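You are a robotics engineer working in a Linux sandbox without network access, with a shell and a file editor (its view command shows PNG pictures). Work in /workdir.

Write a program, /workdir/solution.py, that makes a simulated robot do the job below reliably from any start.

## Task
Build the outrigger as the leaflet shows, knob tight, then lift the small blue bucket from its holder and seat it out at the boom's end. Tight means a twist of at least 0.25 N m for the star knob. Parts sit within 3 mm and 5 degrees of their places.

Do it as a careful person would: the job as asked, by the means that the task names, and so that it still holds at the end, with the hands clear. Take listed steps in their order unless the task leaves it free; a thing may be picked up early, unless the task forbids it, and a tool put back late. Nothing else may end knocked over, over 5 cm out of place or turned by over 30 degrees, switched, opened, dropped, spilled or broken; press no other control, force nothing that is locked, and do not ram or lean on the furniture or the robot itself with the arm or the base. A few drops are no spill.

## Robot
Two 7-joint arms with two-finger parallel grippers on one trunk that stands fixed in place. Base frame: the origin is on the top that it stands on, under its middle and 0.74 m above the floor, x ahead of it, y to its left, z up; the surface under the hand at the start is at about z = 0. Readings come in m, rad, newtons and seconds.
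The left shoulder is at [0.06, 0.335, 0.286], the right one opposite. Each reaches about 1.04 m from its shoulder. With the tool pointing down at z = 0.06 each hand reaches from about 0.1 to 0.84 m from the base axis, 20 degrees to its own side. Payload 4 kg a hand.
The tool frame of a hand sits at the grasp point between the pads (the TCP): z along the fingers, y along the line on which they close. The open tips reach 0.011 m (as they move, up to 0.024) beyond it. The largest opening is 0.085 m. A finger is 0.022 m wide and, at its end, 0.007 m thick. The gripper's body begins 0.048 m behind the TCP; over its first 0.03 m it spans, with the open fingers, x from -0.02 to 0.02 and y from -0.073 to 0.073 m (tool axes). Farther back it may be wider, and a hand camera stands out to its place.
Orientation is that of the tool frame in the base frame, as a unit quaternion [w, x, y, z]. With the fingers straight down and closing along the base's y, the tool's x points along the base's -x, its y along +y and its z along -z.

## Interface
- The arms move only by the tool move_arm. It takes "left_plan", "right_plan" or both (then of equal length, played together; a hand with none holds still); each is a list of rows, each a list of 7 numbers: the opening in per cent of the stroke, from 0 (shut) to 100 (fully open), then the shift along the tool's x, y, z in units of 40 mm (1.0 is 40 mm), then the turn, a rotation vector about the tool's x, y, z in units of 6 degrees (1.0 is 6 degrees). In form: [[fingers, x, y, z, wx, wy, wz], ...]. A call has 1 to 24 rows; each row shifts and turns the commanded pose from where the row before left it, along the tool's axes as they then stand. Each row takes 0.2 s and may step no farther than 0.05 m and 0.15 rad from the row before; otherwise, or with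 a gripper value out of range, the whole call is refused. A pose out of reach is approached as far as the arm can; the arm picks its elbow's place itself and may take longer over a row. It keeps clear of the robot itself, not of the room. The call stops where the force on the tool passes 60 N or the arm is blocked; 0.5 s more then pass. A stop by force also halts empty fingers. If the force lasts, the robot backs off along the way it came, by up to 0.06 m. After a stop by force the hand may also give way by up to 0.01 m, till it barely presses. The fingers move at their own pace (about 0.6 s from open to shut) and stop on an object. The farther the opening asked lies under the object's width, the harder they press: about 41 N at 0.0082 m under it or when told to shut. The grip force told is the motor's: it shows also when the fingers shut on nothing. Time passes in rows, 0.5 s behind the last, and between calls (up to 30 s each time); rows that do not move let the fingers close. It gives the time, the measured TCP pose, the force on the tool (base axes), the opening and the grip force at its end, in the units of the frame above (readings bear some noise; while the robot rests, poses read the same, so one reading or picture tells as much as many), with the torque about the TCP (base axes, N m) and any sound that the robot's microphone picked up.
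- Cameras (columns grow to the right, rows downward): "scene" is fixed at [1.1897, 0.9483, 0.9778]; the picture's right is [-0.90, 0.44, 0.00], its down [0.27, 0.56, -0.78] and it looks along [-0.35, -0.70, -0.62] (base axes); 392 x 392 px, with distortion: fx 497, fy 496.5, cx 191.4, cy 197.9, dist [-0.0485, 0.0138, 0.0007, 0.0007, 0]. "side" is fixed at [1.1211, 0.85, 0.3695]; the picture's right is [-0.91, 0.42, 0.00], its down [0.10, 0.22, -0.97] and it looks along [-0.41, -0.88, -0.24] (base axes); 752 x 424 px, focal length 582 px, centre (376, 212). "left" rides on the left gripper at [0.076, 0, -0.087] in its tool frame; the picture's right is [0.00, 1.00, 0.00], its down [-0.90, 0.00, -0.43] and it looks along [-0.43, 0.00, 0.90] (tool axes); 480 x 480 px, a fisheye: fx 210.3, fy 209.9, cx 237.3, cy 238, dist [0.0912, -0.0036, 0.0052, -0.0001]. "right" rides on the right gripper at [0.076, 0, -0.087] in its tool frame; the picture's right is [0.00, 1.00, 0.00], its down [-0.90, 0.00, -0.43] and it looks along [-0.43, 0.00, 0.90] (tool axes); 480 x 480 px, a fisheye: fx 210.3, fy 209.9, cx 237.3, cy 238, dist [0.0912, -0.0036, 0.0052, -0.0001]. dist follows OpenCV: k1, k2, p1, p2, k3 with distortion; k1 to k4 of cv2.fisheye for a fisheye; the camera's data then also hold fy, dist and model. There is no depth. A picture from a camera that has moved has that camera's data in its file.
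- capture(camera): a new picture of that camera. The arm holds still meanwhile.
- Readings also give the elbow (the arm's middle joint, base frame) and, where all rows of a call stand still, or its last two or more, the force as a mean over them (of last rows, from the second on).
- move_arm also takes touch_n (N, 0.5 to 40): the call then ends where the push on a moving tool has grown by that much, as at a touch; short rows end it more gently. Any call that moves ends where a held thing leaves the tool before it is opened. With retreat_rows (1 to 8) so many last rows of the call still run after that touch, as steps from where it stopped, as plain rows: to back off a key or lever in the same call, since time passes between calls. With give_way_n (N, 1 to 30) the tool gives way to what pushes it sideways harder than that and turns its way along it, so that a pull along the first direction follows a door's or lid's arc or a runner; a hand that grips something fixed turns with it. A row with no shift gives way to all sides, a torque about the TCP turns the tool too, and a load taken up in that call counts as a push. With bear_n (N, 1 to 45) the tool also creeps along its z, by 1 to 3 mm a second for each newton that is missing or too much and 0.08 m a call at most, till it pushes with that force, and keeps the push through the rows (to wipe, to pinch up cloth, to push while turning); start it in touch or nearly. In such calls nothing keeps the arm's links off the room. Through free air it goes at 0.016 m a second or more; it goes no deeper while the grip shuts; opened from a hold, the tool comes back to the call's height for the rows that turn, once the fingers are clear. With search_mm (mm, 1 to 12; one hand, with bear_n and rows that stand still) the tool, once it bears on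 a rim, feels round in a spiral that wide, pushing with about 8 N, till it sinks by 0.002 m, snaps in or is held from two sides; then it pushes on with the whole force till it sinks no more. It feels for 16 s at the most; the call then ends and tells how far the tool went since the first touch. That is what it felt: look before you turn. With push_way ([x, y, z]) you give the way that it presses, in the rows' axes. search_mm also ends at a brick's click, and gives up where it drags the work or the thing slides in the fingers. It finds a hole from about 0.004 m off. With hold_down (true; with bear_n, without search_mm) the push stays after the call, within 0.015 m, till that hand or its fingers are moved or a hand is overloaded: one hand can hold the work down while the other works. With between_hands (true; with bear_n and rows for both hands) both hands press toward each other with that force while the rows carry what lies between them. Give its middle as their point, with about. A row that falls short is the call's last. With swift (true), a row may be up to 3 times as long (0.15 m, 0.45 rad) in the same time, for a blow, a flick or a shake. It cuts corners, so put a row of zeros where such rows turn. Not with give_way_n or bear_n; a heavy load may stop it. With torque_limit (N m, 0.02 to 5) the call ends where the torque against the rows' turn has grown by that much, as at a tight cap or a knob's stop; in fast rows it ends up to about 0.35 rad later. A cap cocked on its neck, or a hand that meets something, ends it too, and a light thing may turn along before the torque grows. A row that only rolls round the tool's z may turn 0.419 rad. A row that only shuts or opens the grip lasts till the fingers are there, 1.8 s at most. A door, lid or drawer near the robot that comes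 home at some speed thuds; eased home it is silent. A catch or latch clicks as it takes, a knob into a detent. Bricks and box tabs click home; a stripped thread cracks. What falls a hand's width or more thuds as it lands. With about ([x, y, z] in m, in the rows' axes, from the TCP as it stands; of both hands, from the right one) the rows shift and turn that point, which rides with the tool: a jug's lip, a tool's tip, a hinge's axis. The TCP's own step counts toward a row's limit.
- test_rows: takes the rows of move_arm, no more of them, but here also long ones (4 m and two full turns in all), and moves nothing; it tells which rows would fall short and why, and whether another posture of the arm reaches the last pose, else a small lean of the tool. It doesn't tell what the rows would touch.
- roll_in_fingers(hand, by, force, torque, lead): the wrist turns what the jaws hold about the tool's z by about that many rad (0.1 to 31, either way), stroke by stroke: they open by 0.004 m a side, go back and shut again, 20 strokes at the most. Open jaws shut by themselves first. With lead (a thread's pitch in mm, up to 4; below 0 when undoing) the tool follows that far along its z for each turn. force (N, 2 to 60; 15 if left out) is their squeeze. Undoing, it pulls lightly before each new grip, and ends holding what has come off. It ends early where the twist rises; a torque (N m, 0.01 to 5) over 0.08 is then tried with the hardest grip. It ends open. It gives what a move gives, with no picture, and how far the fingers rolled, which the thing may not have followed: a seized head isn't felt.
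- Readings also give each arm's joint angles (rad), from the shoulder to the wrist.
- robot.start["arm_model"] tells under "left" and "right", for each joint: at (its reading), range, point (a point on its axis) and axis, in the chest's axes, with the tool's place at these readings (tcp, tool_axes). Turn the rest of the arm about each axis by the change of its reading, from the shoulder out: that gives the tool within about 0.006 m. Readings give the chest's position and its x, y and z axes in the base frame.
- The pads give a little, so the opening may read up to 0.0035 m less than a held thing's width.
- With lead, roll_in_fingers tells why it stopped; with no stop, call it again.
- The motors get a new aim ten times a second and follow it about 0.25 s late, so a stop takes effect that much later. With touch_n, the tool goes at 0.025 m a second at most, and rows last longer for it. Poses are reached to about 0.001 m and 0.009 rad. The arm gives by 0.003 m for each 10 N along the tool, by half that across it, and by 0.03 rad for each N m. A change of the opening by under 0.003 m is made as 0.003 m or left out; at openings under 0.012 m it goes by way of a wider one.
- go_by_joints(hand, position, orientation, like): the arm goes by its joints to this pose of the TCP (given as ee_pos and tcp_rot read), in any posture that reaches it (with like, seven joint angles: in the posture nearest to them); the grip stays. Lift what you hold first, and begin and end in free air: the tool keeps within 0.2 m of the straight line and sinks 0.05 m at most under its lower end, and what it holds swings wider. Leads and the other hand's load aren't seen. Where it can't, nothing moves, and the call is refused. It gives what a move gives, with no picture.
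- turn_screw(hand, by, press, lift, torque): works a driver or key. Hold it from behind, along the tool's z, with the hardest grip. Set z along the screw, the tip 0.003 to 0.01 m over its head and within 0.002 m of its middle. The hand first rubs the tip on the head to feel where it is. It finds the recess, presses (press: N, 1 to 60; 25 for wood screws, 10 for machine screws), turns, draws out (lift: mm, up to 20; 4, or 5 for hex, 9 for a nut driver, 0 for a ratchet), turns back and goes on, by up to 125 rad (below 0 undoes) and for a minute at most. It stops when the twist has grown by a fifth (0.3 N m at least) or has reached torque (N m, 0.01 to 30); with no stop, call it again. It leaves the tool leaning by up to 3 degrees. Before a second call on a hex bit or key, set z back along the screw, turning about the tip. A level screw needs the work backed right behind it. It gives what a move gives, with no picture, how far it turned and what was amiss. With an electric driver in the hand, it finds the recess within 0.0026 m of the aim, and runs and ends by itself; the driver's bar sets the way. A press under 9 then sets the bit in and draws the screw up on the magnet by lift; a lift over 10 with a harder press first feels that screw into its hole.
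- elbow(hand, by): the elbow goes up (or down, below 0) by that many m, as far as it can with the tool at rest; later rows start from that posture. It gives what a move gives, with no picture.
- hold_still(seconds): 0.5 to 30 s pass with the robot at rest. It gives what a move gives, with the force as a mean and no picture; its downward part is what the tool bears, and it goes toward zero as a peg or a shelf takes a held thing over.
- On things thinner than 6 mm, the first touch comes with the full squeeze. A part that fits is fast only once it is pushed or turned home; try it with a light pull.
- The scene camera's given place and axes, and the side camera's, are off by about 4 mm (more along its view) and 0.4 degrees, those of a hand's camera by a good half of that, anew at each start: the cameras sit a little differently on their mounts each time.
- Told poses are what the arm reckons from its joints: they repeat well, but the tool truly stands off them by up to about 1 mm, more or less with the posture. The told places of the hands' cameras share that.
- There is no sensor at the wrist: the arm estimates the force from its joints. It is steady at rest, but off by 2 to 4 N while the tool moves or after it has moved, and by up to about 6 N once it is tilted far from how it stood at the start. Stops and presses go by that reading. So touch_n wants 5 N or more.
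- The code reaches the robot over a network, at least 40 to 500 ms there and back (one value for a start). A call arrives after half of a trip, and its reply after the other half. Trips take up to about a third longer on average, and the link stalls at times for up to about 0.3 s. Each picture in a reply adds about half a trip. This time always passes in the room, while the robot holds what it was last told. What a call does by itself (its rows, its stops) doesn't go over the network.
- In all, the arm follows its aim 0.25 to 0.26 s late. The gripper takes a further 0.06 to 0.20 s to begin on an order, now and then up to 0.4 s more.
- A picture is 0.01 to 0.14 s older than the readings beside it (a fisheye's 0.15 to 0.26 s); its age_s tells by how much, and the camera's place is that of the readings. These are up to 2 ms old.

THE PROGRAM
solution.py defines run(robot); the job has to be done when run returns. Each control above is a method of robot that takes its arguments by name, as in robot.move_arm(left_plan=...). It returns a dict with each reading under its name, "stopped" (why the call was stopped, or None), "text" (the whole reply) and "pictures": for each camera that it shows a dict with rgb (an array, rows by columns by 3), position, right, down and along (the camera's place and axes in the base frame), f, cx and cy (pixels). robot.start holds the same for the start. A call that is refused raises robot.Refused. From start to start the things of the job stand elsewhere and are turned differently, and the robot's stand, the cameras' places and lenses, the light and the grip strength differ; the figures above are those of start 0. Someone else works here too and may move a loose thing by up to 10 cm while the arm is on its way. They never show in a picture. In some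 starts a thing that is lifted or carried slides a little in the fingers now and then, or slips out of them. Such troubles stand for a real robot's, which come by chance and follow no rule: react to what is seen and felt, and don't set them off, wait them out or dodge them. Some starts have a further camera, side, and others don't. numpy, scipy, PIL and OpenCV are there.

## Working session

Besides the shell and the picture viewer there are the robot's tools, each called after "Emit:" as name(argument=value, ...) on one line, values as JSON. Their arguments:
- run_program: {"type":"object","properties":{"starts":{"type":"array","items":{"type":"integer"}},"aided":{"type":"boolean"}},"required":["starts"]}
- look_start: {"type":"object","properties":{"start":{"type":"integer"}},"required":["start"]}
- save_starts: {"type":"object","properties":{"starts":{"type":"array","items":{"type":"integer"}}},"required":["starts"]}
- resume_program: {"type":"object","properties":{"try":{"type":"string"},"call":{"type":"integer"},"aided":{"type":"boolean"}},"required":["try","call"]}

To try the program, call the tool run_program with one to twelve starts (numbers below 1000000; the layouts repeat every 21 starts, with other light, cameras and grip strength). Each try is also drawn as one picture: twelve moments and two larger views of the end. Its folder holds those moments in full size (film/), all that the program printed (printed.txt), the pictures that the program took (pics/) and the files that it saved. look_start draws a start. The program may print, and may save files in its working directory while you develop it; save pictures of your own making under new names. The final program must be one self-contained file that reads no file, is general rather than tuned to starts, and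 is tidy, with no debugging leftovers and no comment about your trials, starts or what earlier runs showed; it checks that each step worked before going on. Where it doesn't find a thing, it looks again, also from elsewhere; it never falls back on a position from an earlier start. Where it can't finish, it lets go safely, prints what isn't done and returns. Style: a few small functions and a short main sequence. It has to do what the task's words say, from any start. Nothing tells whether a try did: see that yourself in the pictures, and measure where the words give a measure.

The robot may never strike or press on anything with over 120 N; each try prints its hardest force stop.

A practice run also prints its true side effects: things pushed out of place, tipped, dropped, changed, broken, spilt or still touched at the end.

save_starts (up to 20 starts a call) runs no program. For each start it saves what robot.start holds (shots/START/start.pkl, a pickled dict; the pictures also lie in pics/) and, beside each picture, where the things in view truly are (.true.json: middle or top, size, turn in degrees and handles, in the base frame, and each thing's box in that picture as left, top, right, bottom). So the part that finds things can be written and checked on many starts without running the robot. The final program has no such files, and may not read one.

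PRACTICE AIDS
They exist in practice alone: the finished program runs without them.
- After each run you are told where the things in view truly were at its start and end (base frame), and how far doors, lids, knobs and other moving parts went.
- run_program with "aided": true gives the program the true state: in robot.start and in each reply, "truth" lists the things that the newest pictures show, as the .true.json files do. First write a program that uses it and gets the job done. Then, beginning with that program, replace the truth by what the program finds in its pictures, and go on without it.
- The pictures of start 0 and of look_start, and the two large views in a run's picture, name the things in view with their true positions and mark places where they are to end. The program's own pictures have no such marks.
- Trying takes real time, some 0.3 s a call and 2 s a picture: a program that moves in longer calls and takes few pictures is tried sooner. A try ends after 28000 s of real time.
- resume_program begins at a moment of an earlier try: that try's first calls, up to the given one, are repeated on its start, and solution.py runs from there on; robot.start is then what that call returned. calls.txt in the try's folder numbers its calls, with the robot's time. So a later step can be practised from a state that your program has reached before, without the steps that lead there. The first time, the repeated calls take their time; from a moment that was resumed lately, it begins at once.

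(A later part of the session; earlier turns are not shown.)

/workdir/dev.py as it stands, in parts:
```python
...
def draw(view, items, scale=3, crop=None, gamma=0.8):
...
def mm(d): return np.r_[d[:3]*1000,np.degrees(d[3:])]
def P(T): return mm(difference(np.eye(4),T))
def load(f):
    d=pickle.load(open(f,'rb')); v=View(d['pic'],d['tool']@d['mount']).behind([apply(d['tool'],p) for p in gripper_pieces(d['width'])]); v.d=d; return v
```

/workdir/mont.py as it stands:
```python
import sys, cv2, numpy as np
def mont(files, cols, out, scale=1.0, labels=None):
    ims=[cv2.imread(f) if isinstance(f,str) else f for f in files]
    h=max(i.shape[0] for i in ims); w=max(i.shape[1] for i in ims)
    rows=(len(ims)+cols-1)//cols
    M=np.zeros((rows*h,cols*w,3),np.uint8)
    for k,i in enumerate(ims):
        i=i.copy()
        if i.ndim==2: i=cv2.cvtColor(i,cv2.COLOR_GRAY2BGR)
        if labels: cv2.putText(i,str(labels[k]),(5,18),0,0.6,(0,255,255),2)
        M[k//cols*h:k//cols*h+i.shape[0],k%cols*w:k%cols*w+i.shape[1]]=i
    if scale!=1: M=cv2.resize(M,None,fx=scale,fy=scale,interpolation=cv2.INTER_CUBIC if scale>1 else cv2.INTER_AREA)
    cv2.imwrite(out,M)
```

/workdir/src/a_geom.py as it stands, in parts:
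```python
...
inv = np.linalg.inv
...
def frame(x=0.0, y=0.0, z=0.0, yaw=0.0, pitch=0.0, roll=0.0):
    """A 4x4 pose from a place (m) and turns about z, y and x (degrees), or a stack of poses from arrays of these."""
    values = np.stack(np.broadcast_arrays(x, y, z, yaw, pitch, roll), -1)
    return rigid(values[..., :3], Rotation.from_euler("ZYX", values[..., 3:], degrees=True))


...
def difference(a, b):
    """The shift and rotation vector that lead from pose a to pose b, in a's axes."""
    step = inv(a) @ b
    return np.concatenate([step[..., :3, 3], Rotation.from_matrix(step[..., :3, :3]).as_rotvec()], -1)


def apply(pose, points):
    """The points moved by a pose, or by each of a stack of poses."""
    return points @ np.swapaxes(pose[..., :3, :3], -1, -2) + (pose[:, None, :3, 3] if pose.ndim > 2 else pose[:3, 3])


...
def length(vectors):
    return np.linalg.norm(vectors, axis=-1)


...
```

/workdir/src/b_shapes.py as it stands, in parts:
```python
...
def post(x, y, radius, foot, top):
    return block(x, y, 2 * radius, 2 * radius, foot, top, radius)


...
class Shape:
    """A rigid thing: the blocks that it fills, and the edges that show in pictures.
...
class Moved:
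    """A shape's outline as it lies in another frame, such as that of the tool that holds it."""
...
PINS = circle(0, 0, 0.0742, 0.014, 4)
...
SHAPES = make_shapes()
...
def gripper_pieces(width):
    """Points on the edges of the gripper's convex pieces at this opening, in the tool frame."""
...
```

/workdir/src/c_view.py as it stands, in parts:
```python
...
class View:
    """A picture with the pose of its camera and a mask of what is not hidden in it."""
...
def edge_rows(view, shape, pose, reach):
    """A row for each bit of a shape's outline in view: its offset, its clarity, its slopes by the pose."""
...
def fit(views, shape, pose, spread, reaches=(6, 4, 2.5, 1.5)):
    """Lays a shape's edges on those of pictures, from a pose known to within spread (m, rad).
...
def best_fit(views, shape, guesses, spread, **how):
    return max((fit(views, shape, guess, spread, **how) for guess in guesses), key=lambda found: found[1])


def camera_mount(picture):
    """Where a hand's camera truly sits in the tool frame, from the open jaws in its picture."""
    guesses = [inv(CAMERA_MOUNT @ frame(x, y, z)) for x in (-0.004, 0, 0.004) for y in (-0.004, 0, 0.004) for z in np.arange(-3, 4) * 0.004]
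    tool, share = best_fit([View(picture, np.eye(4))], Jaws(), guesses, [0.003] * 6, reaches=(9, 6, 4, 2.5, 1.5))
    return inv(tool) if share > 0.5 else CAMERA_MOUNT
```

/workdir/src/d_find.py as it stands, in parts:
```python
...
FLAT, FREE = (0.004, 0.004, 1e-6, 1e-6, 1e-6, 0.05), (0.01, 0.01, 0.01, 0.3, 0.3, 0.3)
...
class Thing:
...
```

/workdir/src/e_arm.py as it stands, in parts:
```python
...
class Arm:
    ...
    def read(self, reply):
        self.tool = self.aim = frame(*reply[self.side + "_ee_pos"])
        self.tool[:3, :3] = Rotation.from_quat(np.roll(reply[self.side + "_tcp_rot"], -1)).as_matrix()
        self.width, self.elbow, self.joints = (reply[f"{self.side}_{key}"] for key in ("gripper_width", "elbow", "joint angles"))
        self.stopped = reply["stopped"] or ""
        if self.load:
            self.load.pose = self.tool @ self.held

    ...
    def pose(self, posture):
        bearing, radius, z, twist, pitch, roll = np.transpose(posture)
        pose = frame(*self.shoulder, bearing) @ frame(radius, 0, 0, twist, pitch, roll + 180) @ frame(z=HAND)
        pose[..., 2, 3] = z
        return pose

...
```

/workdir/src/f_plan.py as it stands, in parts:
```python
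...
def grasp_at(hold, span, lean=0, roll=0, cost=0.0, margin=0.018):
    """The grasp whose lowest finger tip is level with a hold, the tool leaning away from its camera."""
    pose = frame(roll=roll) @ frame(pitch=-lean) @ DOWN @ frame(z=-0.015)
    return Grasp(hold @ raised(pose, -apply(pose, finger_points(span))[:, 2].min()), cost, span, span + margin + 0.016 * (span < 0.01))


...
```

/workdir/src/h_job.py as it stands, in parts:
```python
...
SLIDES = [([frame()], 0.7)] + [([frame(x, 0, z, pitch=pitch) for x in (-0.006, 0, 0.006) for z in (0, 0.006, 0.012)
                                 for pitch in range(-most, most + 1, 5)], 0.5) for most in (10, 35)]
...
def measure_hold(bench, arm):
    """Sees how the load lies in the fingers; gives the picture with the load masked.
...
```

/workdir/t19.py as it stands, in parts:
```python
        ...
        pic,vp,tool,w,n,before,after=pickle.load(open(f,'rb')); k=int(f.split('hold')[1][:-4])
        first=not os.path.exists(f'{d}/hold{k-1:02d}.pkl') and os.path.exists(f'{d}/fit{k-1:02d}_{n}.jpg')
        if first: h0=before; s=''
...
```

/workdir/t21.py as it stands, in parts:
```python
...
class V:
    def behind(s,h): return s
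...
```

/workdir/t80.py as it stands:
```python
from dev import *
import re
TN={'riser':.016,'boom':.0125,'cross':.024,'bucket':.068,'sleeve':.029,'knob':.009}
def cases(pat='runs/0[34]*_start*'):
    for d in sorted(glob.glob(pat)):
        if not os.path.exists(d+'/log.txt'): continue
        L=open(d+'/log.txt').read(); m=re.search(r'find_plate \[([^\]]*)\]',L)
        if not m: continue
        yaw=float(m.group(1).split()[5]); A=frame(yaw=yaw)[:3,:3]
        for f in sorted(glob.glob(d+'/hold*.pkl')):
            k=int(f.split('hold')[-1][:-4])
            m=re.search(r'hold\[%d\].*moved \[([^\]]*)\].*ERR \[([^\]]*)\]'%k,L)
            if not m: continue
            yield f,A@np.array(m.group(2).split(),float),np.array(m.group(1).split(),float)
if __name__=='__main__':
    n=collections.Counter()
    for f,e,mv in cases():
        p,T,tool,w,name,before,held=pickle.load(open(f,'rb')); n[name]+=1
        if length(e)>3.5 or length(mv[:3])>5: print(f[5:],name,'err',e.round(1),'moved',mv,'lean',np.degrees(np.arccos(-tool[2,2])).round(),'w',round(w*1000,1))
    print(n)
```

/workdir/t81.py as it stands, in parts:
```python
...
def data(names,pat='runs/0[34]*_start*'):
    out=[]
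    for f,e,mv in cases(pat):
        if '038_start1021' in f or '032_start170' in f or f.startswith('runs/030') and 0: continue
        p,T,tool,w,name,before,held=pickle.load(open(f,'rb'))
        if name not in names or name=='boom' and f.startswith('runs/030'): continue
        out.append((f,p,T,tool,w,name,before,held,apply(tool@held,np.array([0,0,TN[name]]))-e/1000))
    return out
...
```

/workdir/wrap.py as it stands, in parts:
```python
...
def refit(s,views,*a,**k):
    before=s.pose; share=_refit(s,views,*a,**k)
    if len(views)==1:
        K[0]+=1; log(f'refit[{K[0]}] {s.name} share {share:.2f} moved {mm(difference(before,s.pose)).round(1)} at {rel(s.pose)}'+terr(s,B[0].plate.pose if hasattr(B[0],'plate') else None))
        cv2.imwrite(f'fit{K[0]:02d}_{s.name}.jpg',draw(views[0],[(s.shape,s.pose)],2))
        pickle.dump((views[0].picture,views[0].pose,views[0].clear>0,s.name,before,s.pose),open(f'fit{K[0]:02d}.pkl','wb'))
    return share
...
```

View /workdir/v/m.png

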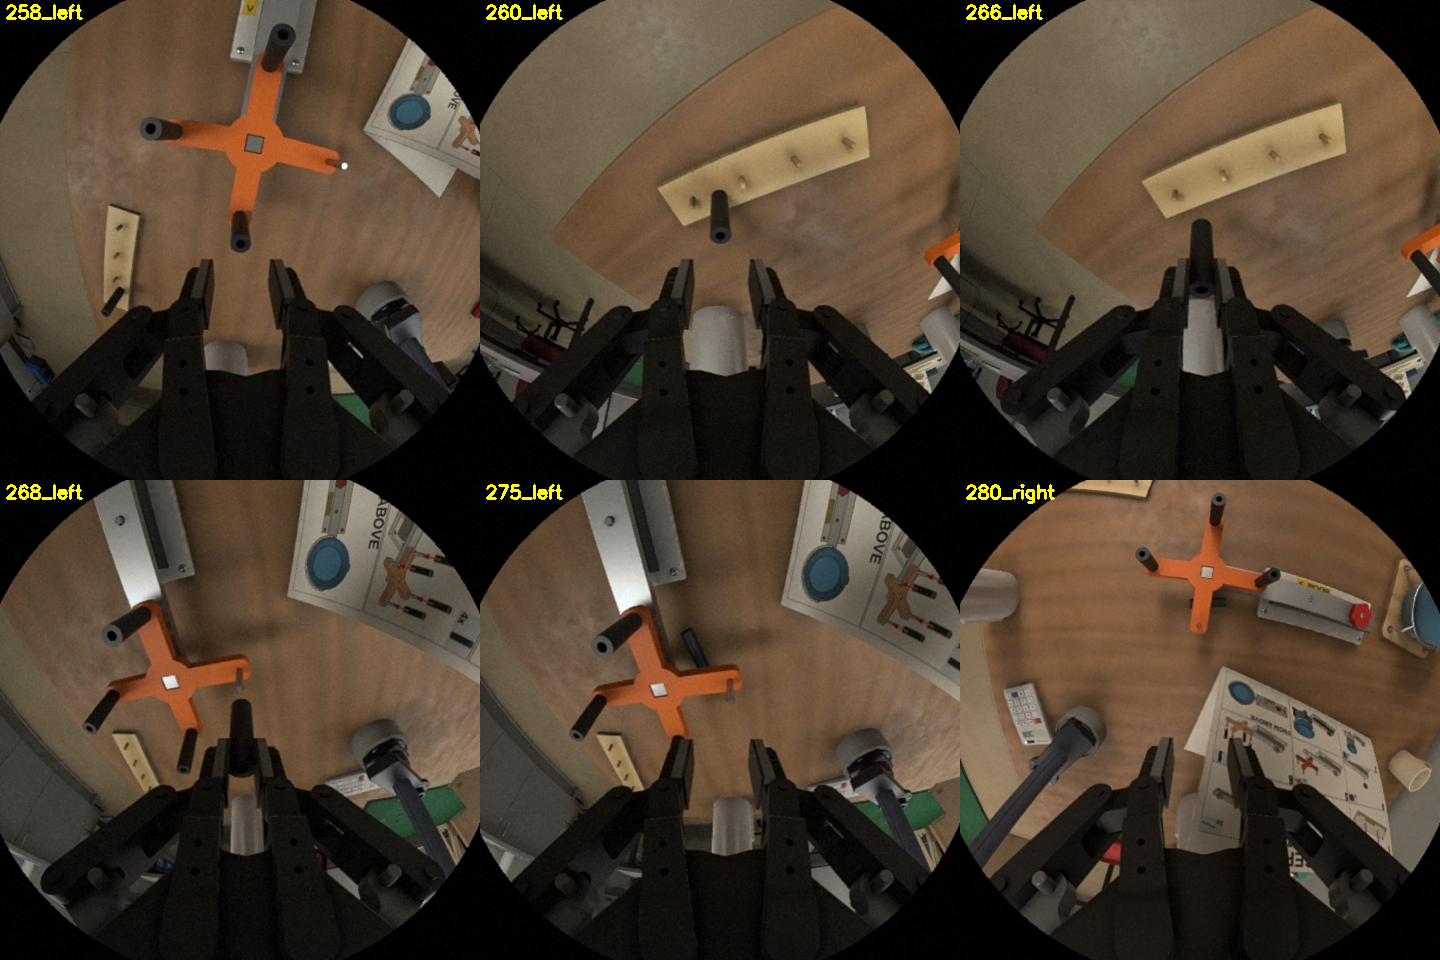

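```bash
cd /workdir && for d in runs/041_start403[234] runs/040_start400[0-4]; do echo == $d; grep -n -E "bucket|cross share" $d/log.txt | tail -6 | cut -c1-190; done; python3 - <<'E'
import json,glob
f=sorted(glob.glob('/workdir/shots/*/pics/*scene.true.json'))[0]
print(open(f).read()[:700])
E
```

```text
== runs/041_start4032
184:refit[41] bucket share 0.94 moved [-0.8 -0.   0.  -0.  -0.  -0.1] at [-252.9    9.5   14.    -0.    -0.     3.8] ERR [ 0.8 -0.2  0. ]
189:hold[42] bucket moved [ 1.   4.1 -2.2  1.4 -0.2  0.6] w 9.0 ERR [0.8 0.3 0.3]
192:hold[43] bucket moved [-0.2  0.1 -0.3 -0.2 -0.   0. ] w 9.0 ERR [1.  0.5 0.6]
193:refit[44] cross share 0.62 moved [ 0.4  1.7  0.   0.   0.  -0.1] at [205.   -1.5  56.    0.    0.  -90.1] ERR [ 0.7 -0.  -0. ]
199:refit[45] bucket share 0.89 moved [-0.  -1.   0.  -0.  -0.   0.2] at [205.   -2.5  70.   -0.   -0.    0.1] ERR [ 0.7 -0.1 -0. ]
200:fit_part === bucket DONE [205.   -2.5  70.   -0.   -0.    0.1] [45.4s]
== runs/041_start4033
273:refit[52] bucket share 0.92 moved [-0.9  1.   0.  -0.  -0.  -0.1] at [-279.7   85.    14.    -0.    -0.   -36.1] ERR [1.7 0.3 0. ]
278:hold[53] bucket moved [ 1.8  2.8 -2.1  0.6 -0.7  0.2] w 8.8 ERR [ 0.7 -0.6  0. ]
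281:hold[54] bucket moved [-0.3  0.2  0.3 -0.   0.1 -0.1] w 8.8 ERR [ 0.6  0.2 -0.3]
282:refit[55] cross share 0.62 moved [-0.2  0.7  0.   0.  -0.   0.3] at [ 204.9   -0.8   56.     0.     0.  -179.7] ERR [ 0.7 -0.3 -0. ]
288:refit[56] bucket share 0.97 moved [-0.2  0.9  0.  -0.  -0.  -0.1] at [204.7   0.1  70.   -0.   -0.    0.2] ERR [-0.2  1.2 -0. ]
289:fit_part === bucket DONE [204.7   0.1  70.   -0.   -0.    0.2] [28.4s]
== runs/041_start4034
213:refit[45] bucket share 0.90 moved [-0.9  1.4 -0.  -0.  -0.   0. ] at [-243.   -69.4   14.    -0.    -0.    -2.3] ERR [-1.5  1.3 -0. ]
218:hold[46] bucket moved [ 1.1  2.5 -2.7  0.4 -0.3  0.3] w 8.8 ERR [-0.7 -0.1 -0.9]
222:hold[47] bucket moved [-0.4  0.5  0.   0.1  0.1 -0.1] w 8.8 ERR [-0.4 -0.1 -0.6]
223:refit[48] cross share 0.71 moved [ 0.3  0.4  0.   0.  -0.   0.3] at [ 203.1   -0.6   56.    -0.     0.  -179.8] ERR [-1.  -1.6 -0. ]
229:refit[49] bucket share 0.88 moved [-1.   0.5  0.  -0.  -0.   0.3] at [202.   -0.1  70.   -0.   -0.    0.6] ERR [-0.6  0.3 -0. ]
230:fit_part === bucket DONE [202.   -0.1  70.   -0.   -0.    0.6] [38.0s]
== runs/040_start4000
207:refit[45] bucket share 0.93 moved [ 0.2 -0.2  0.  -0.   0.  -0.2] at [-274.1   42.    14.1    0.     0.    -6.4] ERR [ 0.9 -0.1 -0. ]
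212:hold[46] bucket moved [ 1.2  2.7 -2.6  0.9  0.3  0.7] w 8.7 ERR [-0.2 -0.4 -0.4]
215:hold[47] bucket moved [ 0.1 -0.4  0.3 -0.2  0.1  0.1] w 8.7 ERR [ 0.6  0.6 -0.2]
216:refit[48] cross share 0.83 moved [-0.  -0.1 -0.  -0.   0.  -0.5] at [205.    0.5  56.   -0.    0.   89.6] ERR [-0.1  0.1 -0.1]
222:refit[49] bucket share 0.95 moved [-0.3 -0.2  0.  -0.   0.   0.1] at [204.7   0.3  70.   -0.    0.   -0.4] ERR [ 0.6  0.9 -0.1]
223:fit_part === bucket DONE [204.7   0.3  70.   -0.    0.   -0.4] [30.8s]
== runs/040_start4001
297:refit[53] bucket share 0.90 moved [ 0.3 -0.   0.  -0.   0.   0.4] at [-266.     5.9   12.9    0.1    0.5   21.5] ERR [-0.1  0.2 -1.2]
302:hold[54] bucket moved [-1.7  4.5 -1.7  1.7 -0.  -1.1] w 8.9 ERR [-0.3 -0.2  0.2]
306:hold[55] bucket moved [ 0.1 -0.2  0.3 -0.3 -0.2 -0.1] w 8.9 ERR [0.4 0.  0.3]
307:refit[56] cross share 0.79 moved [ 0.2  0.1  0.  -0.   0.  -0.2] at [204.6   1.4  56.   -0.   -0.  179.9] ERR [ 0.4  0.1 -0.1]
313:refit[57] bucket share 0.90 moved [-0.6 -0.5  0.  -0.  -0.  -0.3] at [203.9   1.   70.    0.   -0.   -0.5] ERR [-0.2 -0.4 -0.1]
314:fit_part === bucket DONE [203.9   1.   70.    0.   -0.   -0.5] [36.4s]
== runs/040_start4002
290:refit[52] bucket share 0.93 moved [-1.3  0.5  0.  -0.  -0.   0. ] at [-283.2   41.1   14.2   -0.    -0.    -6.3] ERR [-0.3 -0.8  0. ]
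295:hold[53] bucket moved [ 0.1  2.3 -2.1  0.4 -0.5 -0.8] w 8.8 ERR [ 0.4 -1.5 -0.4]
298:hold[54] bucket moved [-0.2  0.7  0.4  0.1 -0.  -0.2] w 8.8 ERR [ 0.8 -0.2  0.4]
299:refit[55] cross share 0.62 moved [ 0.4  0.7  0.  -0.  -0.   0.1] at [204.2  -1.2  56.    0.    0.  -89.8] ERR [ 0.7 -0.6 -0.2]
305:refit[56] bucket share 0.94 moved [ 0.1 -0.1  0.  -0.  -0.   0.2] at [204.3  -1.3  70.   -0.   -0.    0.3] ERR [ 0.7  0.7 -0.2]
306:fit_part === bucket DONE [204.3  -1.3  70.   -0.   -0.    0.3] [28.2s]
== runs/040_start4003
277:refit[57] bucket share 0.92 moved [ 0.2  0.3  0.  -0.   0.  -0. ] at [-267.4 -110.6   14.1   -0.     0.   -38.1] ERR [ 1.4  0.8 -0. ]
282:hold[58] bucket moved [-1.5  3.  -3.   0.6  0.  -1.1] w 9.6 ERR [ 0.6  0.1 -0.8]
286:hold[59] bucket moved [ 6.1 -0.8  0.8 -0.5 -2.   1.1] w 8.9 ERR [ 0.1  0.5 -0.5]
287:refit[60] cross share 0.84 moved [ 0.3  0.3  0.  -0.  -0.  -0.2] at [204.6   0.8  56.    0.   -0.   -0.1] ERR [ 0.2  1.  -0.1]
293:refit[61] bucket share 0.88 moved [ 0.4  0.9 -0.  -0.   0.   0.3] at [205.    1.7  70.   -0.    0.    0.2] ERR [ 0.6  0.9 -0.1]
294:fit_part === bucket DONE [205.    1.7  70.   -0.    0.    0.2] [28.1s]
== runs/040_start4004
228:refit[46] bucket share 0.92 moved [-1.1  1.  -0.  -0.  -0.  -0. ] at [-254.2    0.7   14.1   -0.     0.     2.3] ERR [-0.6  1.3  0. ]
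233:hold[47] bucket moved [ 1.   2.6 -2.8  0.6 -0.2  0.3] w 8.9 ERR [ 0.1 -0.1 -0.2]
236:hold[48] bucket moved [-0.3  0.3  0.2 -0.1  0.  -0.1] w 8.9 ERR [0.6 0.3 0. ]
237:refit[49] cross share 0.71 moved [ 0.3  1.   0.  -0.   0.   0.1] at [205.7   1.9  56.    0.    0.  -89.6] ERR [ 1.1 -0.2 -0.1]
243:refit[50] bucket share 0.91 moved [-1.8  0.3  0.  -0.  -0.  -0.2] at [203.9   2.2  70.   -0.   -0.   -0.1] ERR [-0.   0.8 -0.1]
244:fit_part === bucket DONE [203.9   2.2  70.   -0.   -0.   -0.1] [28.9s]
{"time_s": 0.0, "things": [{"name": "riser block", "centre": [0.528, -0.121, 0.016], "size": [0.19, 0.036, 0.032], "yaw": 89.0, "tilt": 0, "foot_top_z": [0.0, 0.032], "box": [212, 169, 252, 212]}, {"name": "boom", "centre": [0.755, -0.159, 0.013], "size": [0.31, 0.034, 0.025], "yaw": 93.0, "tilt": 0, "foot_top_z": [0.0, 0.025], "box": [136, 177, 190, 239]}, {"name": "carrier cross", "centre": [0.529, 0.314, 0.024], "size": [0.17, 0.17, 0.048], "yaw": -159.0, "tilt": 0, "foot_top_z": [0.0, 0.048], "box": [285, 257, 345, 306]}, {"name": "small bucket", "centre": [0.596, -0.473, 0.082], "size": [0.162, 0.159, 0.136], "yaw": 93.0, "tilt": 0, "foot_top_z": [0.014, 0.15], "box": [143, 99, 189, 150
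```

```bash
cd /workdir && for d in runs/03[5-9]_start* runs/04[01]_start*; do grep -h -B3 -A3 "search_mm" $d/log.txt | grep -E "search_mm" | sed "s|^|$d |" ; done | sed 's/move_arm {//; s/.bear_n.*push_way//' | cut -c1-330 | head -30; for d in runs/03[5-9]_start* runs/04[01]_start*; do grep -c search_mm $d/log.txt; done | sort | uniq -c
```

```text
runs/038_start1011   #27 t71 'right_plan': 4, ': [-0.01, 0.01, 1.0]} p[ 604.8 -220.    41.7] F[-0.4 -1.3 -0.9] w36.1 stopped in row 4 (right hand): it sank and bears again, or is held from two sides ['the right tool went since the first touch: [-0.0005, 0.0, -0.0416]']
runs/038_start1011   #84 t193 'right_plan': 4, ': [-0.18, 0.0, 0.98]} p[ 601.6 -266.2   91.7] F[-0.5 -0.8  1. ] w39.9 stopped in row 4 (right hand): it sank and bears again, or is held from two sides ['the right tool went since the first touch: [-0.0029, -0.0015, -0.0125]']
runs/038_start1021   #152 t360 'right_plan': 4, ': [0.0, 0.02, 1.0]} p[ 597.2 -222.5  107.8] F[3.1 0.1 6.1] w36.0  ['the right tool went since the first touch: [-0.0049, -0.0014, 0.0001]']
runs/038_start1021   #154 t378 'right_plan': 4, ': [-0.01, 0.01, 1.0]} p[ 596.6 -226.8  108.5] F[2.4 3.3 5.2] w36.0  ['the right tool went since the first touch: [0.0013, -0.0045, 0.0006]']
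runs/038_start1021   #156 t396 'right_plan': 4, ': [-0.01, 0.01, 1.0]} p[ 597.4 -232.5  109.3] F[1.4 4.6 7.2] w36.0  ['the right tool went since the first touch: [0.0026, -0.0043, 0.0006]']
runs/038_start1021   #162 t421 'right_plan': 4, ': [-0.17, 0.02, 0.99]} p[ 611.1 -219.9  105.5] F[-4.3  0.9  7.9] w36.0  ['the right tool went since the first touch: [0.0035, 0.0047, -0.0057]']
runs/038_start1021   #164 t439 'right_plan': 4, ': [-0.13, 0.02, 0.99]} p[ 606.4 -221.2  105.7] F[0.  0.  6.2] w36.0  ['the right tool went since the first touch: [-0.0046, -0.0005, 0.0]']
runs/038_start1021   #166 t457 'right_plan': 4, ': [-0.13, 0.03, 0.99]} p[ 610.6 -219.   100.9] F[-3.1  0.7  9. ] w36.0  ['the right tool went since the first touch: [0.0048, 0.0027, -0.0048]']
runs/038_start1021   #172 t474 'right_plan': 4, ': [-0.11, 0.01, 0.99]} p[ 605.  -214.7  101.7] F[-0.7 -0.3  1.9] w36.0 stopped in row 4 (right hand): it sank and bears again, or is held from two sides ['the right tool went since the first touch: [0.0003, 0.0069, -0.0067]']
runs/038_start1021   #174 t492 'right_plan': 4, ': [-0.07, 0.01, 1.0]} p[ 604.2 -213.2   98.7] F[ 6.5 12.4  4.4] w36.0  ['the right tool went since the first touch: [-0.0009, 0.0014, -0.003]']
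runs/038_start1021   #176 t511 'right_plan': 4, ': [-0.07, -0.01, 1.0]} p[ 604.7 -213.3   98. ] F[-0.3  3.6  1.7] w36.0  ['the right tool went since the first touch: [0.0009, -0.0001, -0.0005]']
runs/038_start1021   #274 t755 'right_plan': 4, ': [0.01, 0.01, 1.0]} p[ 605.2 -223.3   95. ] F[-0.9  0.5 -1.1] w36.0 stopped in row 4 (right hand): it sank and bears again, or is held from two sides ['the right tool went since the first touch: [-0.0032, -0.0011, -0.0184]']
runs/038_start1021   #276 t764 'right_plan': 4, ': [0.04, 0.01, 1.0]} p[ 603.8 -223.9   87.7] F[-0.4 -0.7 -2.6] w36.0 stopped in row 4 (right hand): it sank and bears again, or is held from two sides ['the right tool went since the first touch: [-0.0012, -0.0006, -0.0058]']
runs/038_start1021   #278 t783 'right_plan': 4, ': [0.06, 0.03, 1.0]} p[ 605.  -225.2   49.7] F[-1.7  1.7  7.1] w36.0  ['the right tool went since the first touch: [0.0004, -0.0012, -0.001]']
runs/038_start1021   #284 t808 'right_plan': 4, ': [0.03, 0.02, 1.0]} p[ 603.2 -222.3   99.2] F[5.9 7.8 4.4] w36.0  ['the right tool went since the first touch: [-0.0046, 0.0001, -0.0093]']
runs/038_start1021   #286 t829 'right_plan': 4, ': [0.03, 0.03, 1.0]} p[ 605.2 -223.5   47.5] F[-8.4 -2.1  9.6] w36.0  ['the right tool went since the first touch: [0.001, 0.0014, -0.0015]']
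runs/038_start1021   #288 t847 'right_plan': 4, ': [0.03, 0.0, 1.0]} p[ 605.  -223.    46.3] F[-0.4  0.4  5.3] w36.0  ['the right tool went since the first touch: [-0.0007, 0.0005, -0.001]']
runs/038_start1021   #294 t861 'right_plan': 4, ': [-0.01, 0.01, 1.0]} p[ 605.1 -223.1   46. ] F[-0.4  0.2 -0.8] w36.0 stopped in row 4 (right hand): it sank and bears again, or is held from two sides ['the right tool went since the first touch: [-0.0006, -0.001, -0.041]']
runs/038_start1021   #296 t879 'right_plan': 4, ': [0.01, 0.0, 1.0]} p[ 605.3 -223.8   45. ] F[-2.6 14.5  5.4] w36.0  ['the right tool went since the first touch: [-0.0001, -0.0006, -0.0012]']
runs/038_start1021   #298 t898 'right_plan': 4, ': [0.01, -0.0, 1.0]} p[ 605.  -223.4   43.9] F[0.3 2.5 6.1] w36.0  ['the right tool went since the first touch: [-0.0002, 0.0006, -0.0009]']
runs/038_start1021   #397 t1140 'right_plan': 4, ': [-0.0, -0.0, 1.0]} p[ 605.4 -249.2   50.8] F[-1.3  1.4 -1.2] w36.0 stopped in row 4 (right hand): it sank and bears again, or is held from two sides ['the right tool went since the first touch: [-0.0001, 0.0001, -0.0416]']
runs/038_start1021   #399 t1158 'right_plan': 4, ': [0.02, -0.01, 1.0]} p[ 604.8 -248.7   49.7] F[-0.3 -1.7  8. ] w36.0  ['the right tool went since the first touch: [-0.0011, 0.0003, -0.001]']
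runs/038_start1021   #401 t1177 'right_plan': 4, ': [0.02, -0.0, 1.0]} p[ 604.9 -249.6   48.5] F[-0.1  1.2  5.4] w36.0  ['the right tool went since the first touch: [-0.0001, -0.001, -0.0012]']
runs/038_start1021   #407 t1192 'right_plan': 4, ': [0.02, 0.0, 1.0]} p[ 605.2 -248.5   48.5] F[-1.9  1.6  1.4] w36.0 stopped in row 4 (right hand): it sank and bears again, or is held from two sides ['the right tool went since the first touch: [-0.002, 0.0004, -0.0638]']
runs/038_start1021   #409 t1210 'right_plan': 4, ': [0.03, 0.0, 1.0]} p[ 604.6 -249.3   47.5] F[ 0.6 -0.8  3.4] w36.0  ['the right tool went since the first touch: [-0.001, -0.001, -0.0011]']
runs/038_start1021   #411 t1229 'right_plan': 4, ': [0.03, 0.0, 1.0]} p[ 604.5 -248.7   46.2] F[0.8 8.8 3.5] w36.8  ['the right tool went since the first touch: [-0.0001, 0.0007, -0.0013]']
runs/038_start1021   #417 t1247 'right_plan': 4, ': [0.05, 0.01, 1.0]} p[ 605.  -248.4   46.1] F[ 0.4  0.6 -1.5] w36.0 stopped in row 4 (right hand): it sank and bears again, or is held from two sides ['the right tool went since the first touch: [-0.0004, 0.0001, -0.0417]']
runs/038_start1021   #419 t1265 'right_plan': 4, ': [0.06, 0.01, 1.0]} p[ 604.6 -249.3   44.9] F[-1.   1.6  7.2] w36.0  ['the right tool went since the first touch: [-0.001, -0.0013, -0.0009]']
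runs/038_start1021   #421 t1284 'right_plan': 4, ': [0.07, 0.01, 1.0]} p[ 604.6 -248.5   43.2] F[0.8 5.  7.9] w37.2  ['the right tool went since the first touch: [0.0, 0.001, -0.0019]']
runs/038_start1021   #522 t1535 'right_plan': 4, ': [-0.01, 0.0, 1.0]} p[ 605.1 -241.5   50.6] F[-0.4 -0.6  0.4] w36.0 stopped in row 4 (right hand): it sank and bears again, or is held from two sides ['the right tool went since the first touch: [0.0014, 0.0051, -0.0638]']
     14 0
     12 1
      5 2
      3 3
      1 54
      1 7
```

```bash
cd /workdir && cat dev.py | head -40; cat runs/042_start3005/pics/268_left.json | head -c 900; echo; cat t81.py | head -40
```

```text
import pickle, sys, time, glob, os, collections
for f in sorted(glob.glob('/workdir/src/[a-z]_*.py')): exec(compile(open(f).read(), f, 'exec'))
np.set_printoptions(precision=2,suppress=True,linewidth=200)
sys.path.insert(0,'/workdir')
from mont import mont
def draw(view, items, scale=3, crop=None, gamma=0.8):
    im=(255*(view.picture['rgb'][...,::-1]/255.)**gamma).astype(np.uint8)
    im=im.copy(); edge=cv2.morphologyEx((view.clear>0).astype(np.uint8),cv2.MORPH_GRADIENT,np.ones((2,2)))>0
    im[edge]=(im[edge]*0.5+[100,0,100]).astype(np.uint8)
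    im=cv2.resize(im,None,fx=scale,fy=scale,interpolation=cv2.INTER_CUBIC)
    for shape,pose in items:
        if isinstance(shape,str): shape=SHAPES[shape]
        pts=shape.outline(apply(inv(pose),view.pose[:3,3]))[0].mean(1) if shape.edges else shape.skin
        for p in view.pixels(apply(pose,pts)):
            cv2.circle(im,tuple(np.round(((p+.5)*scale-.5)*8).clip(-1e5,1e5).astype(int).tolist()),8 if scale>1 else 2,(0,255,0),-1,cv2.LINE_AA,3)
    if crop: im=im[crop[1]*scale:crop[3]*scale,crop[0]*scale:crop[2]*scale]
    return im
def mm(d): return np.r_[d[:3]*1000,np.degrees(d[3:])]
def P(T): return mm(difference(np.eye(4),T))
def load(f):
    d=pickle.load(open(f,'rb')); v=View(d['pic'],d['tool']@d['mount']).behind([apply(d['tool'],p) for p in gripper_pieces(d['width'])]); v.d=d; return v
{"position": [0.3728, -0.0711, 0.2586], "right": [-0.8224, -0.5689, -0.0016], "down": [-0.4348, 0.6268, 0.6465], "along": [-0.3668, 0.5325, -0.7629], "f": 210.3, "cx": 237.3, "cy": 238.0, "fy": 209.9, "dist": [0.0912, -0.0036, 0.0052, -0.0001], "model": "fisheye", "age_s": 0.241}
from t80 import *
import dev, types
def data(names,pat='runs/0[34]*_start*'):
    out=[]
    for f,e,mv in cases(pat):
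        if '038_start1021' in f or '032_start170' in f or f.startswith('runs/030') and 0: continue
        p,T,tool,w,name,before,held=pickle.load(open(f,'rb'))
        if name not in names or name=='boom' and f.startswith('runs/030'): continue
        out.append((f,p,T,tool,w,name,before,held,apply(tool@held,np.array([0,0,TN[name]]))-e/1000))
    return out
def run1(c,fn):
    f,p,T,tool,w,name,before,held,truth=c
    v=View(p,T).behind([apply(tool,q) for q in gripper_pieces(w)])
    arm=types.SimpleNamespace(tool=tool,held=before,load=Thing(name,tool@before),width=w,span=w+.001)
    bench=types.SimpleNamespace(look_past=lambda a,b:v)
    try: fn(bench,arm)
    except Trouble: return np.full(3,np.nan)
    return (apply(tool@arm.held,np.array([0,0,TN[name]]))-truth)*1000
def report(D,fn,lim=3.0):
    E=np.array([run1(c,fn) for c in D])
    for c,e in zip(D,E):
        if not length(e[:2])<lim*.7 or not abs(e[2])<lim*1.5: print('  ',c[0][5:],c[5],e.round(1),'lean',np.degrees(np.arccos(-c[3][2,2])).round(),'before err',((apply(c[3]@c[6],np.array([0,0,TN[c[5]]]))-c[8])*1000).round(1))
    print(len(D),'nan',np.isnan(E[:,0]).sum(),'rms',np.sqrt(np.nanmean(E**2,0)),'xy>1.5',(length(E[:,:2])>1.5).sum(),flush=True); return E
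if __name__=='__main__':
    t=time.time(); D=data(sys.argv[1].split(',')); report(D,dev.measure_hold); print(time.time()-t)
```

```bash
cd /workdir && cat > t90.py <<'E'
from dev import *
import json, types
d='runs/042_start3005/pics/'
def pic(n):
    p=json.load(open(d+n+'.json')); p['rgb']=cv2.imread(d+n+'.png')[...,::-1].copy(); return p
mount=camera_mount(pic('000_left'))
NOM=frame(0.076,0,-0.087,pitch=-25.48)@frame(yaw=90)
p0=pic('000_left'); print(P(View(p0).pose@inv(NOM)))
def view(n,w):
    p=pic(n); tool=View(p).pose@inv(NOM)
    return tool,View(p,tool@mount).behind([apply(tool,q) for q in gripper_pieces(w)])
tool,v=view('260_left',0.034); print('hover',P(tool))
for z in (0,0.01):
    s=Thing('sleeve',frame(0.307,0.373,z)); print(z,s.refit([v]),P(s.pose))
ims=[]
for n in ('266_left','268_left'):
    tool,v=view(n,0.0158); print(n,P(tool),'lean',np.degrees(np.arccos(-tool[2,2])))
    lean=round(np.degrees(np.arccos(-tool[2,2]))/5)*5
    for dz in (0,0.01):
        g=grasp_at(frame(z=0.038-dz),0.0158,lean); held=inv(g.pose)
        arm=types.SimpleNamespace(tool=tool,held=held,load=Thing('sleeve',tool@held),width=0.0148,span=0.0158)
        bench=types.SimpleNamespace(look_past=lambda a,b:v)
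        measure_hold(bench,arm); print(dz,mm(difference(held,arm.held)).round(1),P(arm.load.pose), fit([v],SHAPES['sleeve'],arm.load.pose,[1e-5]*6)[1])
        ims.append(draw(v,[('sleeve',arm.load.pose)],4,(200,200,290,310)))
mont(ims,4,'v/m.png')
E
python3 t90.py
```

```text
[545.52 374.18 269.12  -0.03 179.99   0.06]
hover [312.92 372.7  122.84 176.31  15.11 -22.79]
0 0.8863636363636364 [300.52 370.5    0.     0.    -0.     0.68]
0.01 1.0 [308.67 372.14  10.     0.     0.    -0.33]
266_left [311.31 372.95 133.58 176.74  15.47 -23.25] lean 14.962971645710317
0 [ 24.8  -0.4   4.5  -0.3 -30.8  -0.1] [306.29 371.98  67.33   0.03  -0.85   9.96] 0.9206349206349206
0.01 [ 24.8  -0.3  -3.7  -0.3 -29.5  -0.1] [307.18 372.16  68.88  -0.1    0.43   9.98] 0.9047619047619048
268_left [ 318.44    7.68  193.9  -152.29   79.81   19.72] lean 14.801065659395576
0 [ 25.1  -0.3   5.2  -0.2 -31.5  -0.1] [315.86  11.09 128.03  -0.88  -1.53 -55.34] 0.8571428571428571
0.01 [ 25.1  -0.3  -5.4  -0.1 -31.9  -0.1] [315.64  11.4  127.52  -1.05  -1.86 -55.34] 0.8571428571428571
```

View /workdir/v/m.png

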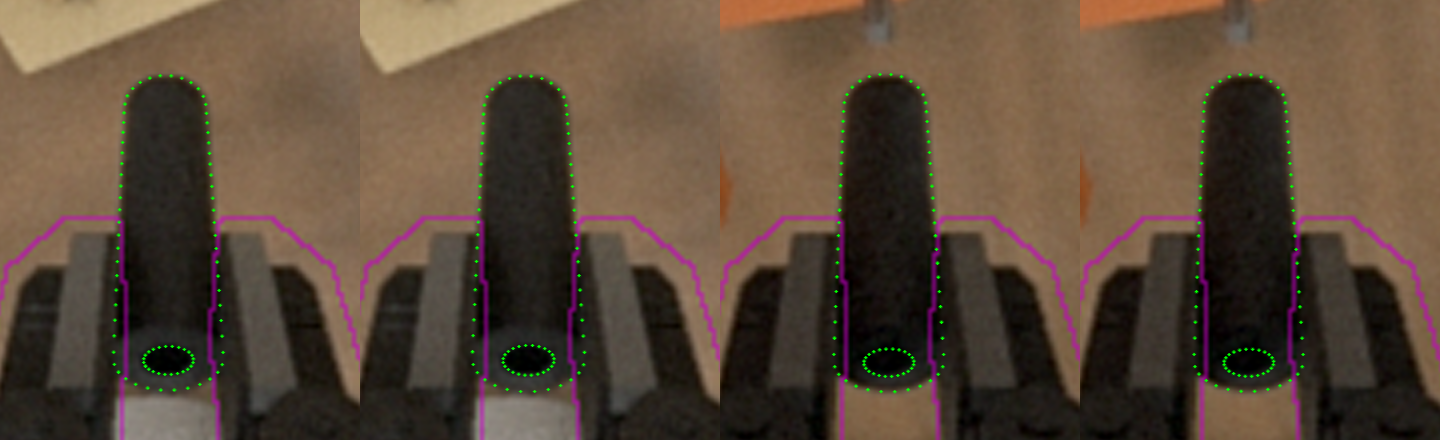

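```bash
cd /workdir && python3 - <<'E'
exec(open('t90.py').read().split("ims=[]")[0])
held=inv(grasp_at(frame(z=0.038),0.0158,-15).pose)
for n in ('266_left','268_left'):
    tool,v=view(n,0.0158)
    arm=types.SimpleNamespace(tool=tool,held=held,load=Thing('sleeve',tool@held),width=0.0148,span=0.0158)
    bench=types.SimpleNamespace(look_past=lambda a,b:v)
    print(n,P(tool@held)); vv=measure_hold(bench,arm); print(mm(difference(held,arm.held)).round(1),P(arm.load.pose), fit([v],SHAPES['sleeve'],arm.load.pose,[1e-5]*6)[1]); held=arm.held
c=Thing('cross',frame(0.368,0.064,0.056,45))
for n,w in (('258_left',.034),('268_left',.0158),('275_left',.034)):
    tool,v=view(n,w); c=Thing('cross',frame(0.368,0.064,0.056,45)); print(n,c.refit([v]),P(c.pose),apply(c.pose,PINS)[:,:2].ravel()*1000, P(tool)[:3])
c=Thing('cross',frame(0.368,0.064,0.056,45)); tool,v=view('268_left',.0158); print(c.refit([vv],(0.001,0.001,*FLAT[2:5],0.005)),P(c.pose))
cv2.imwrite('v/m.png',draw(v,[('cross',c.pose),(Shape([post(x,y,.003,.014,.048) for x,y,_ in PINS]),c.pose)],4,(60,100,300,310)))
E
```

```text
[545.52 374.18 269.12  -0.03 179.99   0.06]
hover [312.92 372.7  122.84 176.31  15.11 -22.79]
0 0.8863636363636364 [300.52 370.5    0.     0.    -0.     0.68]
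0.01 1.0 [308.67 372.14  10.     0.     0.    -0.33]
266_left [307.48 372.54  69.11   0.24  -0.01   9.97]
[-0.4 -0.3 -0.3 -0.3  0.4  0. ] [307.11 372.15  68.77  -0.08   0.35   9.98] 0.9047619047619048
268_left [315.93  10.92 129.08  -0.08   0.26 -55.33]
[-2.6 -0.1 -4.  -0.1 -3.6 -0. ] [314.33  13.04 125.04  -1.89  -3.07 -55.32] 0.8636363636363636
258_left 0.8548387096774194 [369.02  63.79  56.     0.    -0.    45.13] [421.36 116.38 316.43 116.14 316.67  11.2  421.61  11.45] [316.47 115.51 185.95]
268_left 0.7089552238805971 [368.99  63.53  56.     0.    -0.    45.15] [421.32 116.14 316.38 115.86 316.66  10.93 421.59  11.2 ] [318.44   7.68 193.9 ]
275_left 0.7380952380952381 [368.71  63.34  56.     0.    -0.    44.8 ] [421.36 115.63 316.42 115.99 316.06  11.05 421.    10.69] [328.64   5.18 184.01]
0.7164179104477612 [369.    63.53  56.     0.    -0.    45.15]
```

View /workdir/v/m.png

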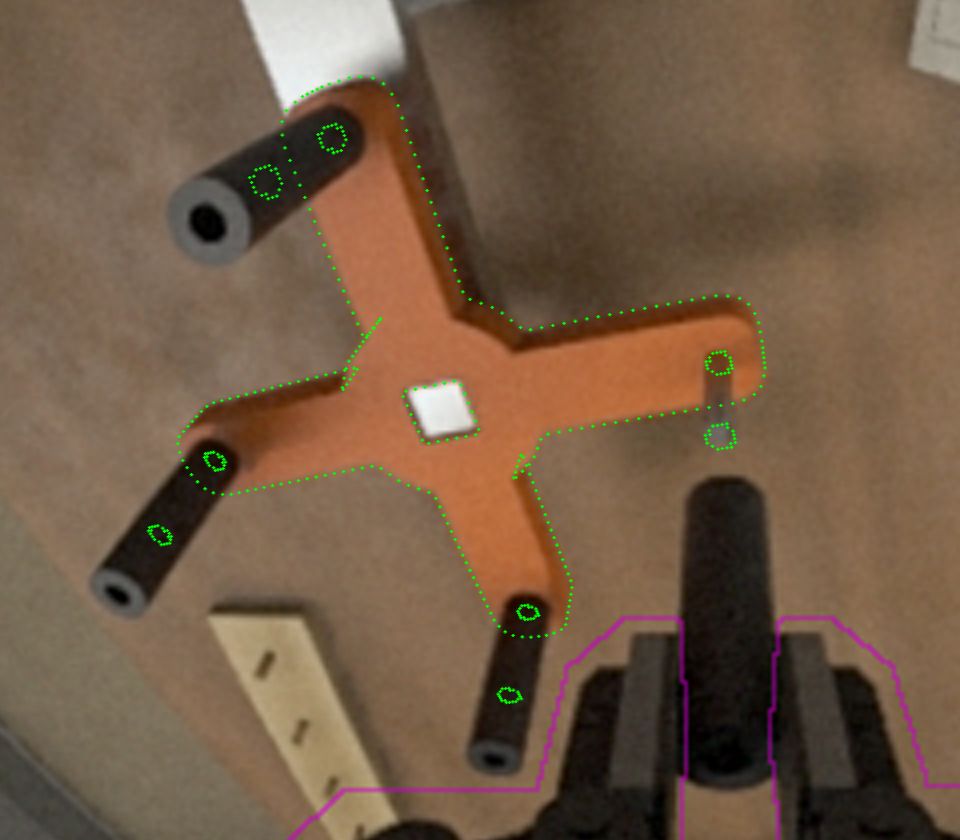

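```bash
cd /workdir && cat t80.py | head -30; cat > t91.py <<'E'
from t81 import *
D=data(sys.argv[1].split(','))
rows=[]
for c in D:
    f,p,T,tool,w,name,before,held,truth=c
    v=View(p,T).behind([apply(tool,q) for q in gripper_pieces(w)])
    arm=types.SimpleNamespace(tool=tool,held=before,load=Thing(name,tool@before),width=w,span=w+.001)
    try: measure_hold(types.SimpleNamespace(look_past=lambda a,b:v),arm)
    except Trouble: continue
    sh=lambda h: fit([v],SHAPES[name],tool@h,[1e-5]*6)[1]
    err=lambda h:(apply(tool@h,np.array([0,0,TN[name]]))-truth)*1000
    k=int(f[-6:-4]) if f[-7]=='d' else int(f[-7:-4]); second=os.path.exists(f.rsplit('hold',1)[0]+f'hold{k-1:02d}.pkl')
    d=mm(difference(before,arm.held))
    rows.append((f[5:],second,np.degrees(np.arccos(-tool[2,2].clip(-1,1))),d,sh(before),sh(arm.held),err(before),err(arm.held),np.degrees(np.arccos((tool@arm.held)[2,2].clip(-1,1)))))
pickle.dump(rows,open('v/rows_%s.pkl'%sys.argv[1],'wb'))
for second in (False,True):
    R=[r for r in rows if r[1]==second]; print('second',second,len(R),'rms before',np.sqrt(np.mean([r[6]**2 for r in R],0)),'after',np.sqrt(np.mean([r[7]**2 for r in R],0)))
    for r in R:
        if length(r[3][:2])>1.3 or abs(r[3][2])>2.5: print('  ',r[0][:-4].replace('_start','_'),f'lean {r[2]:.0f}',r[3].round(1),f'{r[4]:.2f}->{r[5]:.2f}',r[6].round(1),r[7].round(1))
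E
python3 t91.py sleeve 2>&1 | sed 's/  */ /g' | tail -70
```

```text
from dev import *
import re
TN={'riser':.016,'boom':.0125,'cross':.024,'bucket':.068,'sleeve':.029,'knob':.009}
def cases(pat='runs/0[34]*_start*'):
    for d in sorted(glob.glob(pat)):
        if not os.path.exists(d+'/log.txt'): continue
        L=open(d+'/log.txt').read(); m=re.search(r'find_plate \[([^\]]*)\]',L)
        if not m: continue
        yaw=float(m.group(1).split()[5]); A=frame(yaw=yaw)[:3,:3]
        for f in sorted(glob.glob(d+'/hold*.pkl')):
            k=int(f.split('hold')[-1][:-4])
            m=re.search(r'hold\[%d\].*moved \[([^\]]*)\].*ERR \[([^\]]*)\]'%k,L)
            if not m: continue
            yield f,A@np.array(m.group(2).split(),float),np.array(m.group(1).split(),float)
if __name__=='__main__':
    n=collections.Counter()
    for f,e,mv in cases():
        p,T,tool,w,name,before,held=pickle.load(open(f,'rb')); n[name]+=1
        if length(e)>3.5 or length(mv[:3])>5: print(f[5:],name,'err',e.round(1),'moved',mv,'lean',np.degrees(np.arccos(-tool[2,2])).round(),'w',round(w*1000,1))
    print(n)
second False 288 rms before [0.67 0.56 0.42] after [0.55 0.54 0.75]
 032_217/hold91 lean 60 [-2.8 -0.5 -4. -0.2 0.5 -0.1] 0.18->0.52 [-6.7 0.4 -0.5] [-2.6 0.1 2.1]
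 032_246/hold37 lean 0 [-2. 0. -3.5 0. -0.4 -0. ] 0.68->0.73 [-0.2 0.7 -0.3] [-2.4 0.7 -3.8]
 033_1013/hold38 lean 30 [-0.4 0.1 4.3 0.1 0.3 -0. ] 0.63->0.93 [ 1.3 -0.6 -0.4] [ 1.1 -0.5 3.9]
 038_1014/hold50 lean 35 [ 1.3 -0.1 0.9 -0. -2.2 -0. ] 0.39->0.97 [-0.1 1.6 -0.4] [-0.6 0.9 -0.6]
 038_2023/hold62 lean 20 [ 7.6 -0.1 0.4 0. -10.7 -0. ] 0.62->0.72 [-0.4 -0.9 1.1] [-0.3 -0.7 -1.2]
 040_4009/hold37 lean 30 [ 0.2 -0.4 2.6 -0.2 -0.2 0. ] 0.45->0.68 [-0.8 0.1 0.7] [-0.7 -0.2 3.3]
 041_4033/hold45 lean 30 [ 0.3 -0.3 -2.6 -0.1 -0.3 0. ] 0.79->0.89 [-0.5 -0.1 0. ] [-0.4 -0.4 -2.6]
second True 270 rms before [0.58 0.57 1.07] after [0.56 0.58 1.08]
 033_1018/hold36 lean 9 [-3.2 -0.1 -3.1 -0.1 9.3 0. ] 0.46->0.73 [-2.9 0.3 2.7] [-1.4 0.8 -0.8]
 040_4007/hold48 lean 30 [-0.4 0.2 -3.3 0. 0.3 0. ] 0.62->0.74 [-0.3 0.2 1. ] [-0.4 0.4 -2.3]
```

```bash
cd /workdir && python3 - <<'E'
exec(open('t90.py').read().split("ims=[]")[0])
held=inv(grasp_at(frame(z=0.038),0.0158,-15).pose)
tool,v=view('266_left',0.0158)
arm=types.SimpleNamespace(tool=tool,held=held,load=Thing('sleeve',tool@held),width=0.0148,span=0.0158)
measure_hold(types.SimpleNamespace(look_past=lambda a,b:v),arm); held=arm.held
tool,v=view('268_left',0.0158)
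print(fit([v],SHAPES['sleeve'],tool@held,[1e-5]*6)[1])
pads = tool @ frame(pitch=np.degrees(np.arctan2(-tool[2, 0], -tool[2, 2])))
local=inv(pads)@tool@held; o=Moved(SHAPES['sleeve'],local)
spread=(0.002, 0.0002, 0.003, 0.003, 0.02, 0.003)
for sp,re in (((0.0001,*spread[1:]),(6,4,2.5,1.5)),((0.0001,*spread[1:]),(2.5,1.5)),(spread,(6,4,2.5,1.5)),(spread,(2.5,1.5))):
    p,s=fit([v],o,pads,sp,re); print(mm(difference(pads,p)).round(1),s)
p,s=best_fit([v],o,[pads@x for x in SLIDES[1][0]],spread); print(mm(difference(pads,p)).round(1),s)
r=edge_rows(v,o,pads,6); print(r[:,:2].T.round(1))
im=draw(v,[('sleeve',tool@held)],8,(215,210,270,305),gamma=0.45); im2=draw(v,[],8,(215,210,270,305),gamma=0.45)
cv2.imwrite('v/m.png',np.hstack([im,im2]))
E
```

```text
[545.52 374.18 269.12  -0.03 179.99   0.06]
hover [312.92 372.7  122.84 176.31  15.11 -22.79]
0 0.8863636363636364 [300.52 370.5    0.     0.    -0.     0.68]
0.01 1.0 [308.67 372.14  10.     0.     0.    -0.33]
0.8253968253968254
[ 0.  -0.  -3.5  0.   2.3  0. ] 0.6349206349206349
[-0.  -0.  -0.1 -0.   0.2  0. ] 0.8412698412698413
[ 1.1 -0.  -4.2  0.   1.9  0. ] 0.6290322580645161
[-0.2 -0.   0.  -0.1  0.2  0. ] 0.8412698412698413
[-6.8  0.1  3.9 -0.1  3.6 -0. ] 0.8636363636363636
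[[-0.1 -0.  -0.2 -0.1 -0.1 -0.2 -0.3 -0.1  0.1 -0.1 -0.1 -0.3 -0.3 -0.3 -0.1 -0.  -0.   0.2 -0.  -0.2 -0.3 -0.2 -0.1 -0.  -0.  -0.1 -0.2 -0.5 -0.4 -0.  -0.  -0.3 -0.2 -0.1  0.   0.1 -0.2 -0.2 -0.3
   0.8  0.4  0.1  0.1  1.2  2.2 -0.4  5.8  5.   4.4  4.1  4.1  4.1  4.   4.3  4.6  5.1 -0.4 -0.4 -0.6 -0.9  0.1 -0.1  5.1]
 [ 1.   1.   1.   1.   1.   1.   1.   1.   1.   1.   1.   1.   1.   1.   1.   1.   1.   1.   1.   1.   1.   1.   1.   1.   1.   1.   1.   1.   1.   1.   1.   1.   1.   1.   1.   1.   1.   1.   1.
   0.1  0.1  0.   0.   0.   0.   0.1  1.   1.   1.   1.   1.   1.   1.   1.   1.   1.   0.6  0.4  0.3  0.1  0.1  0.   0.3]]
```

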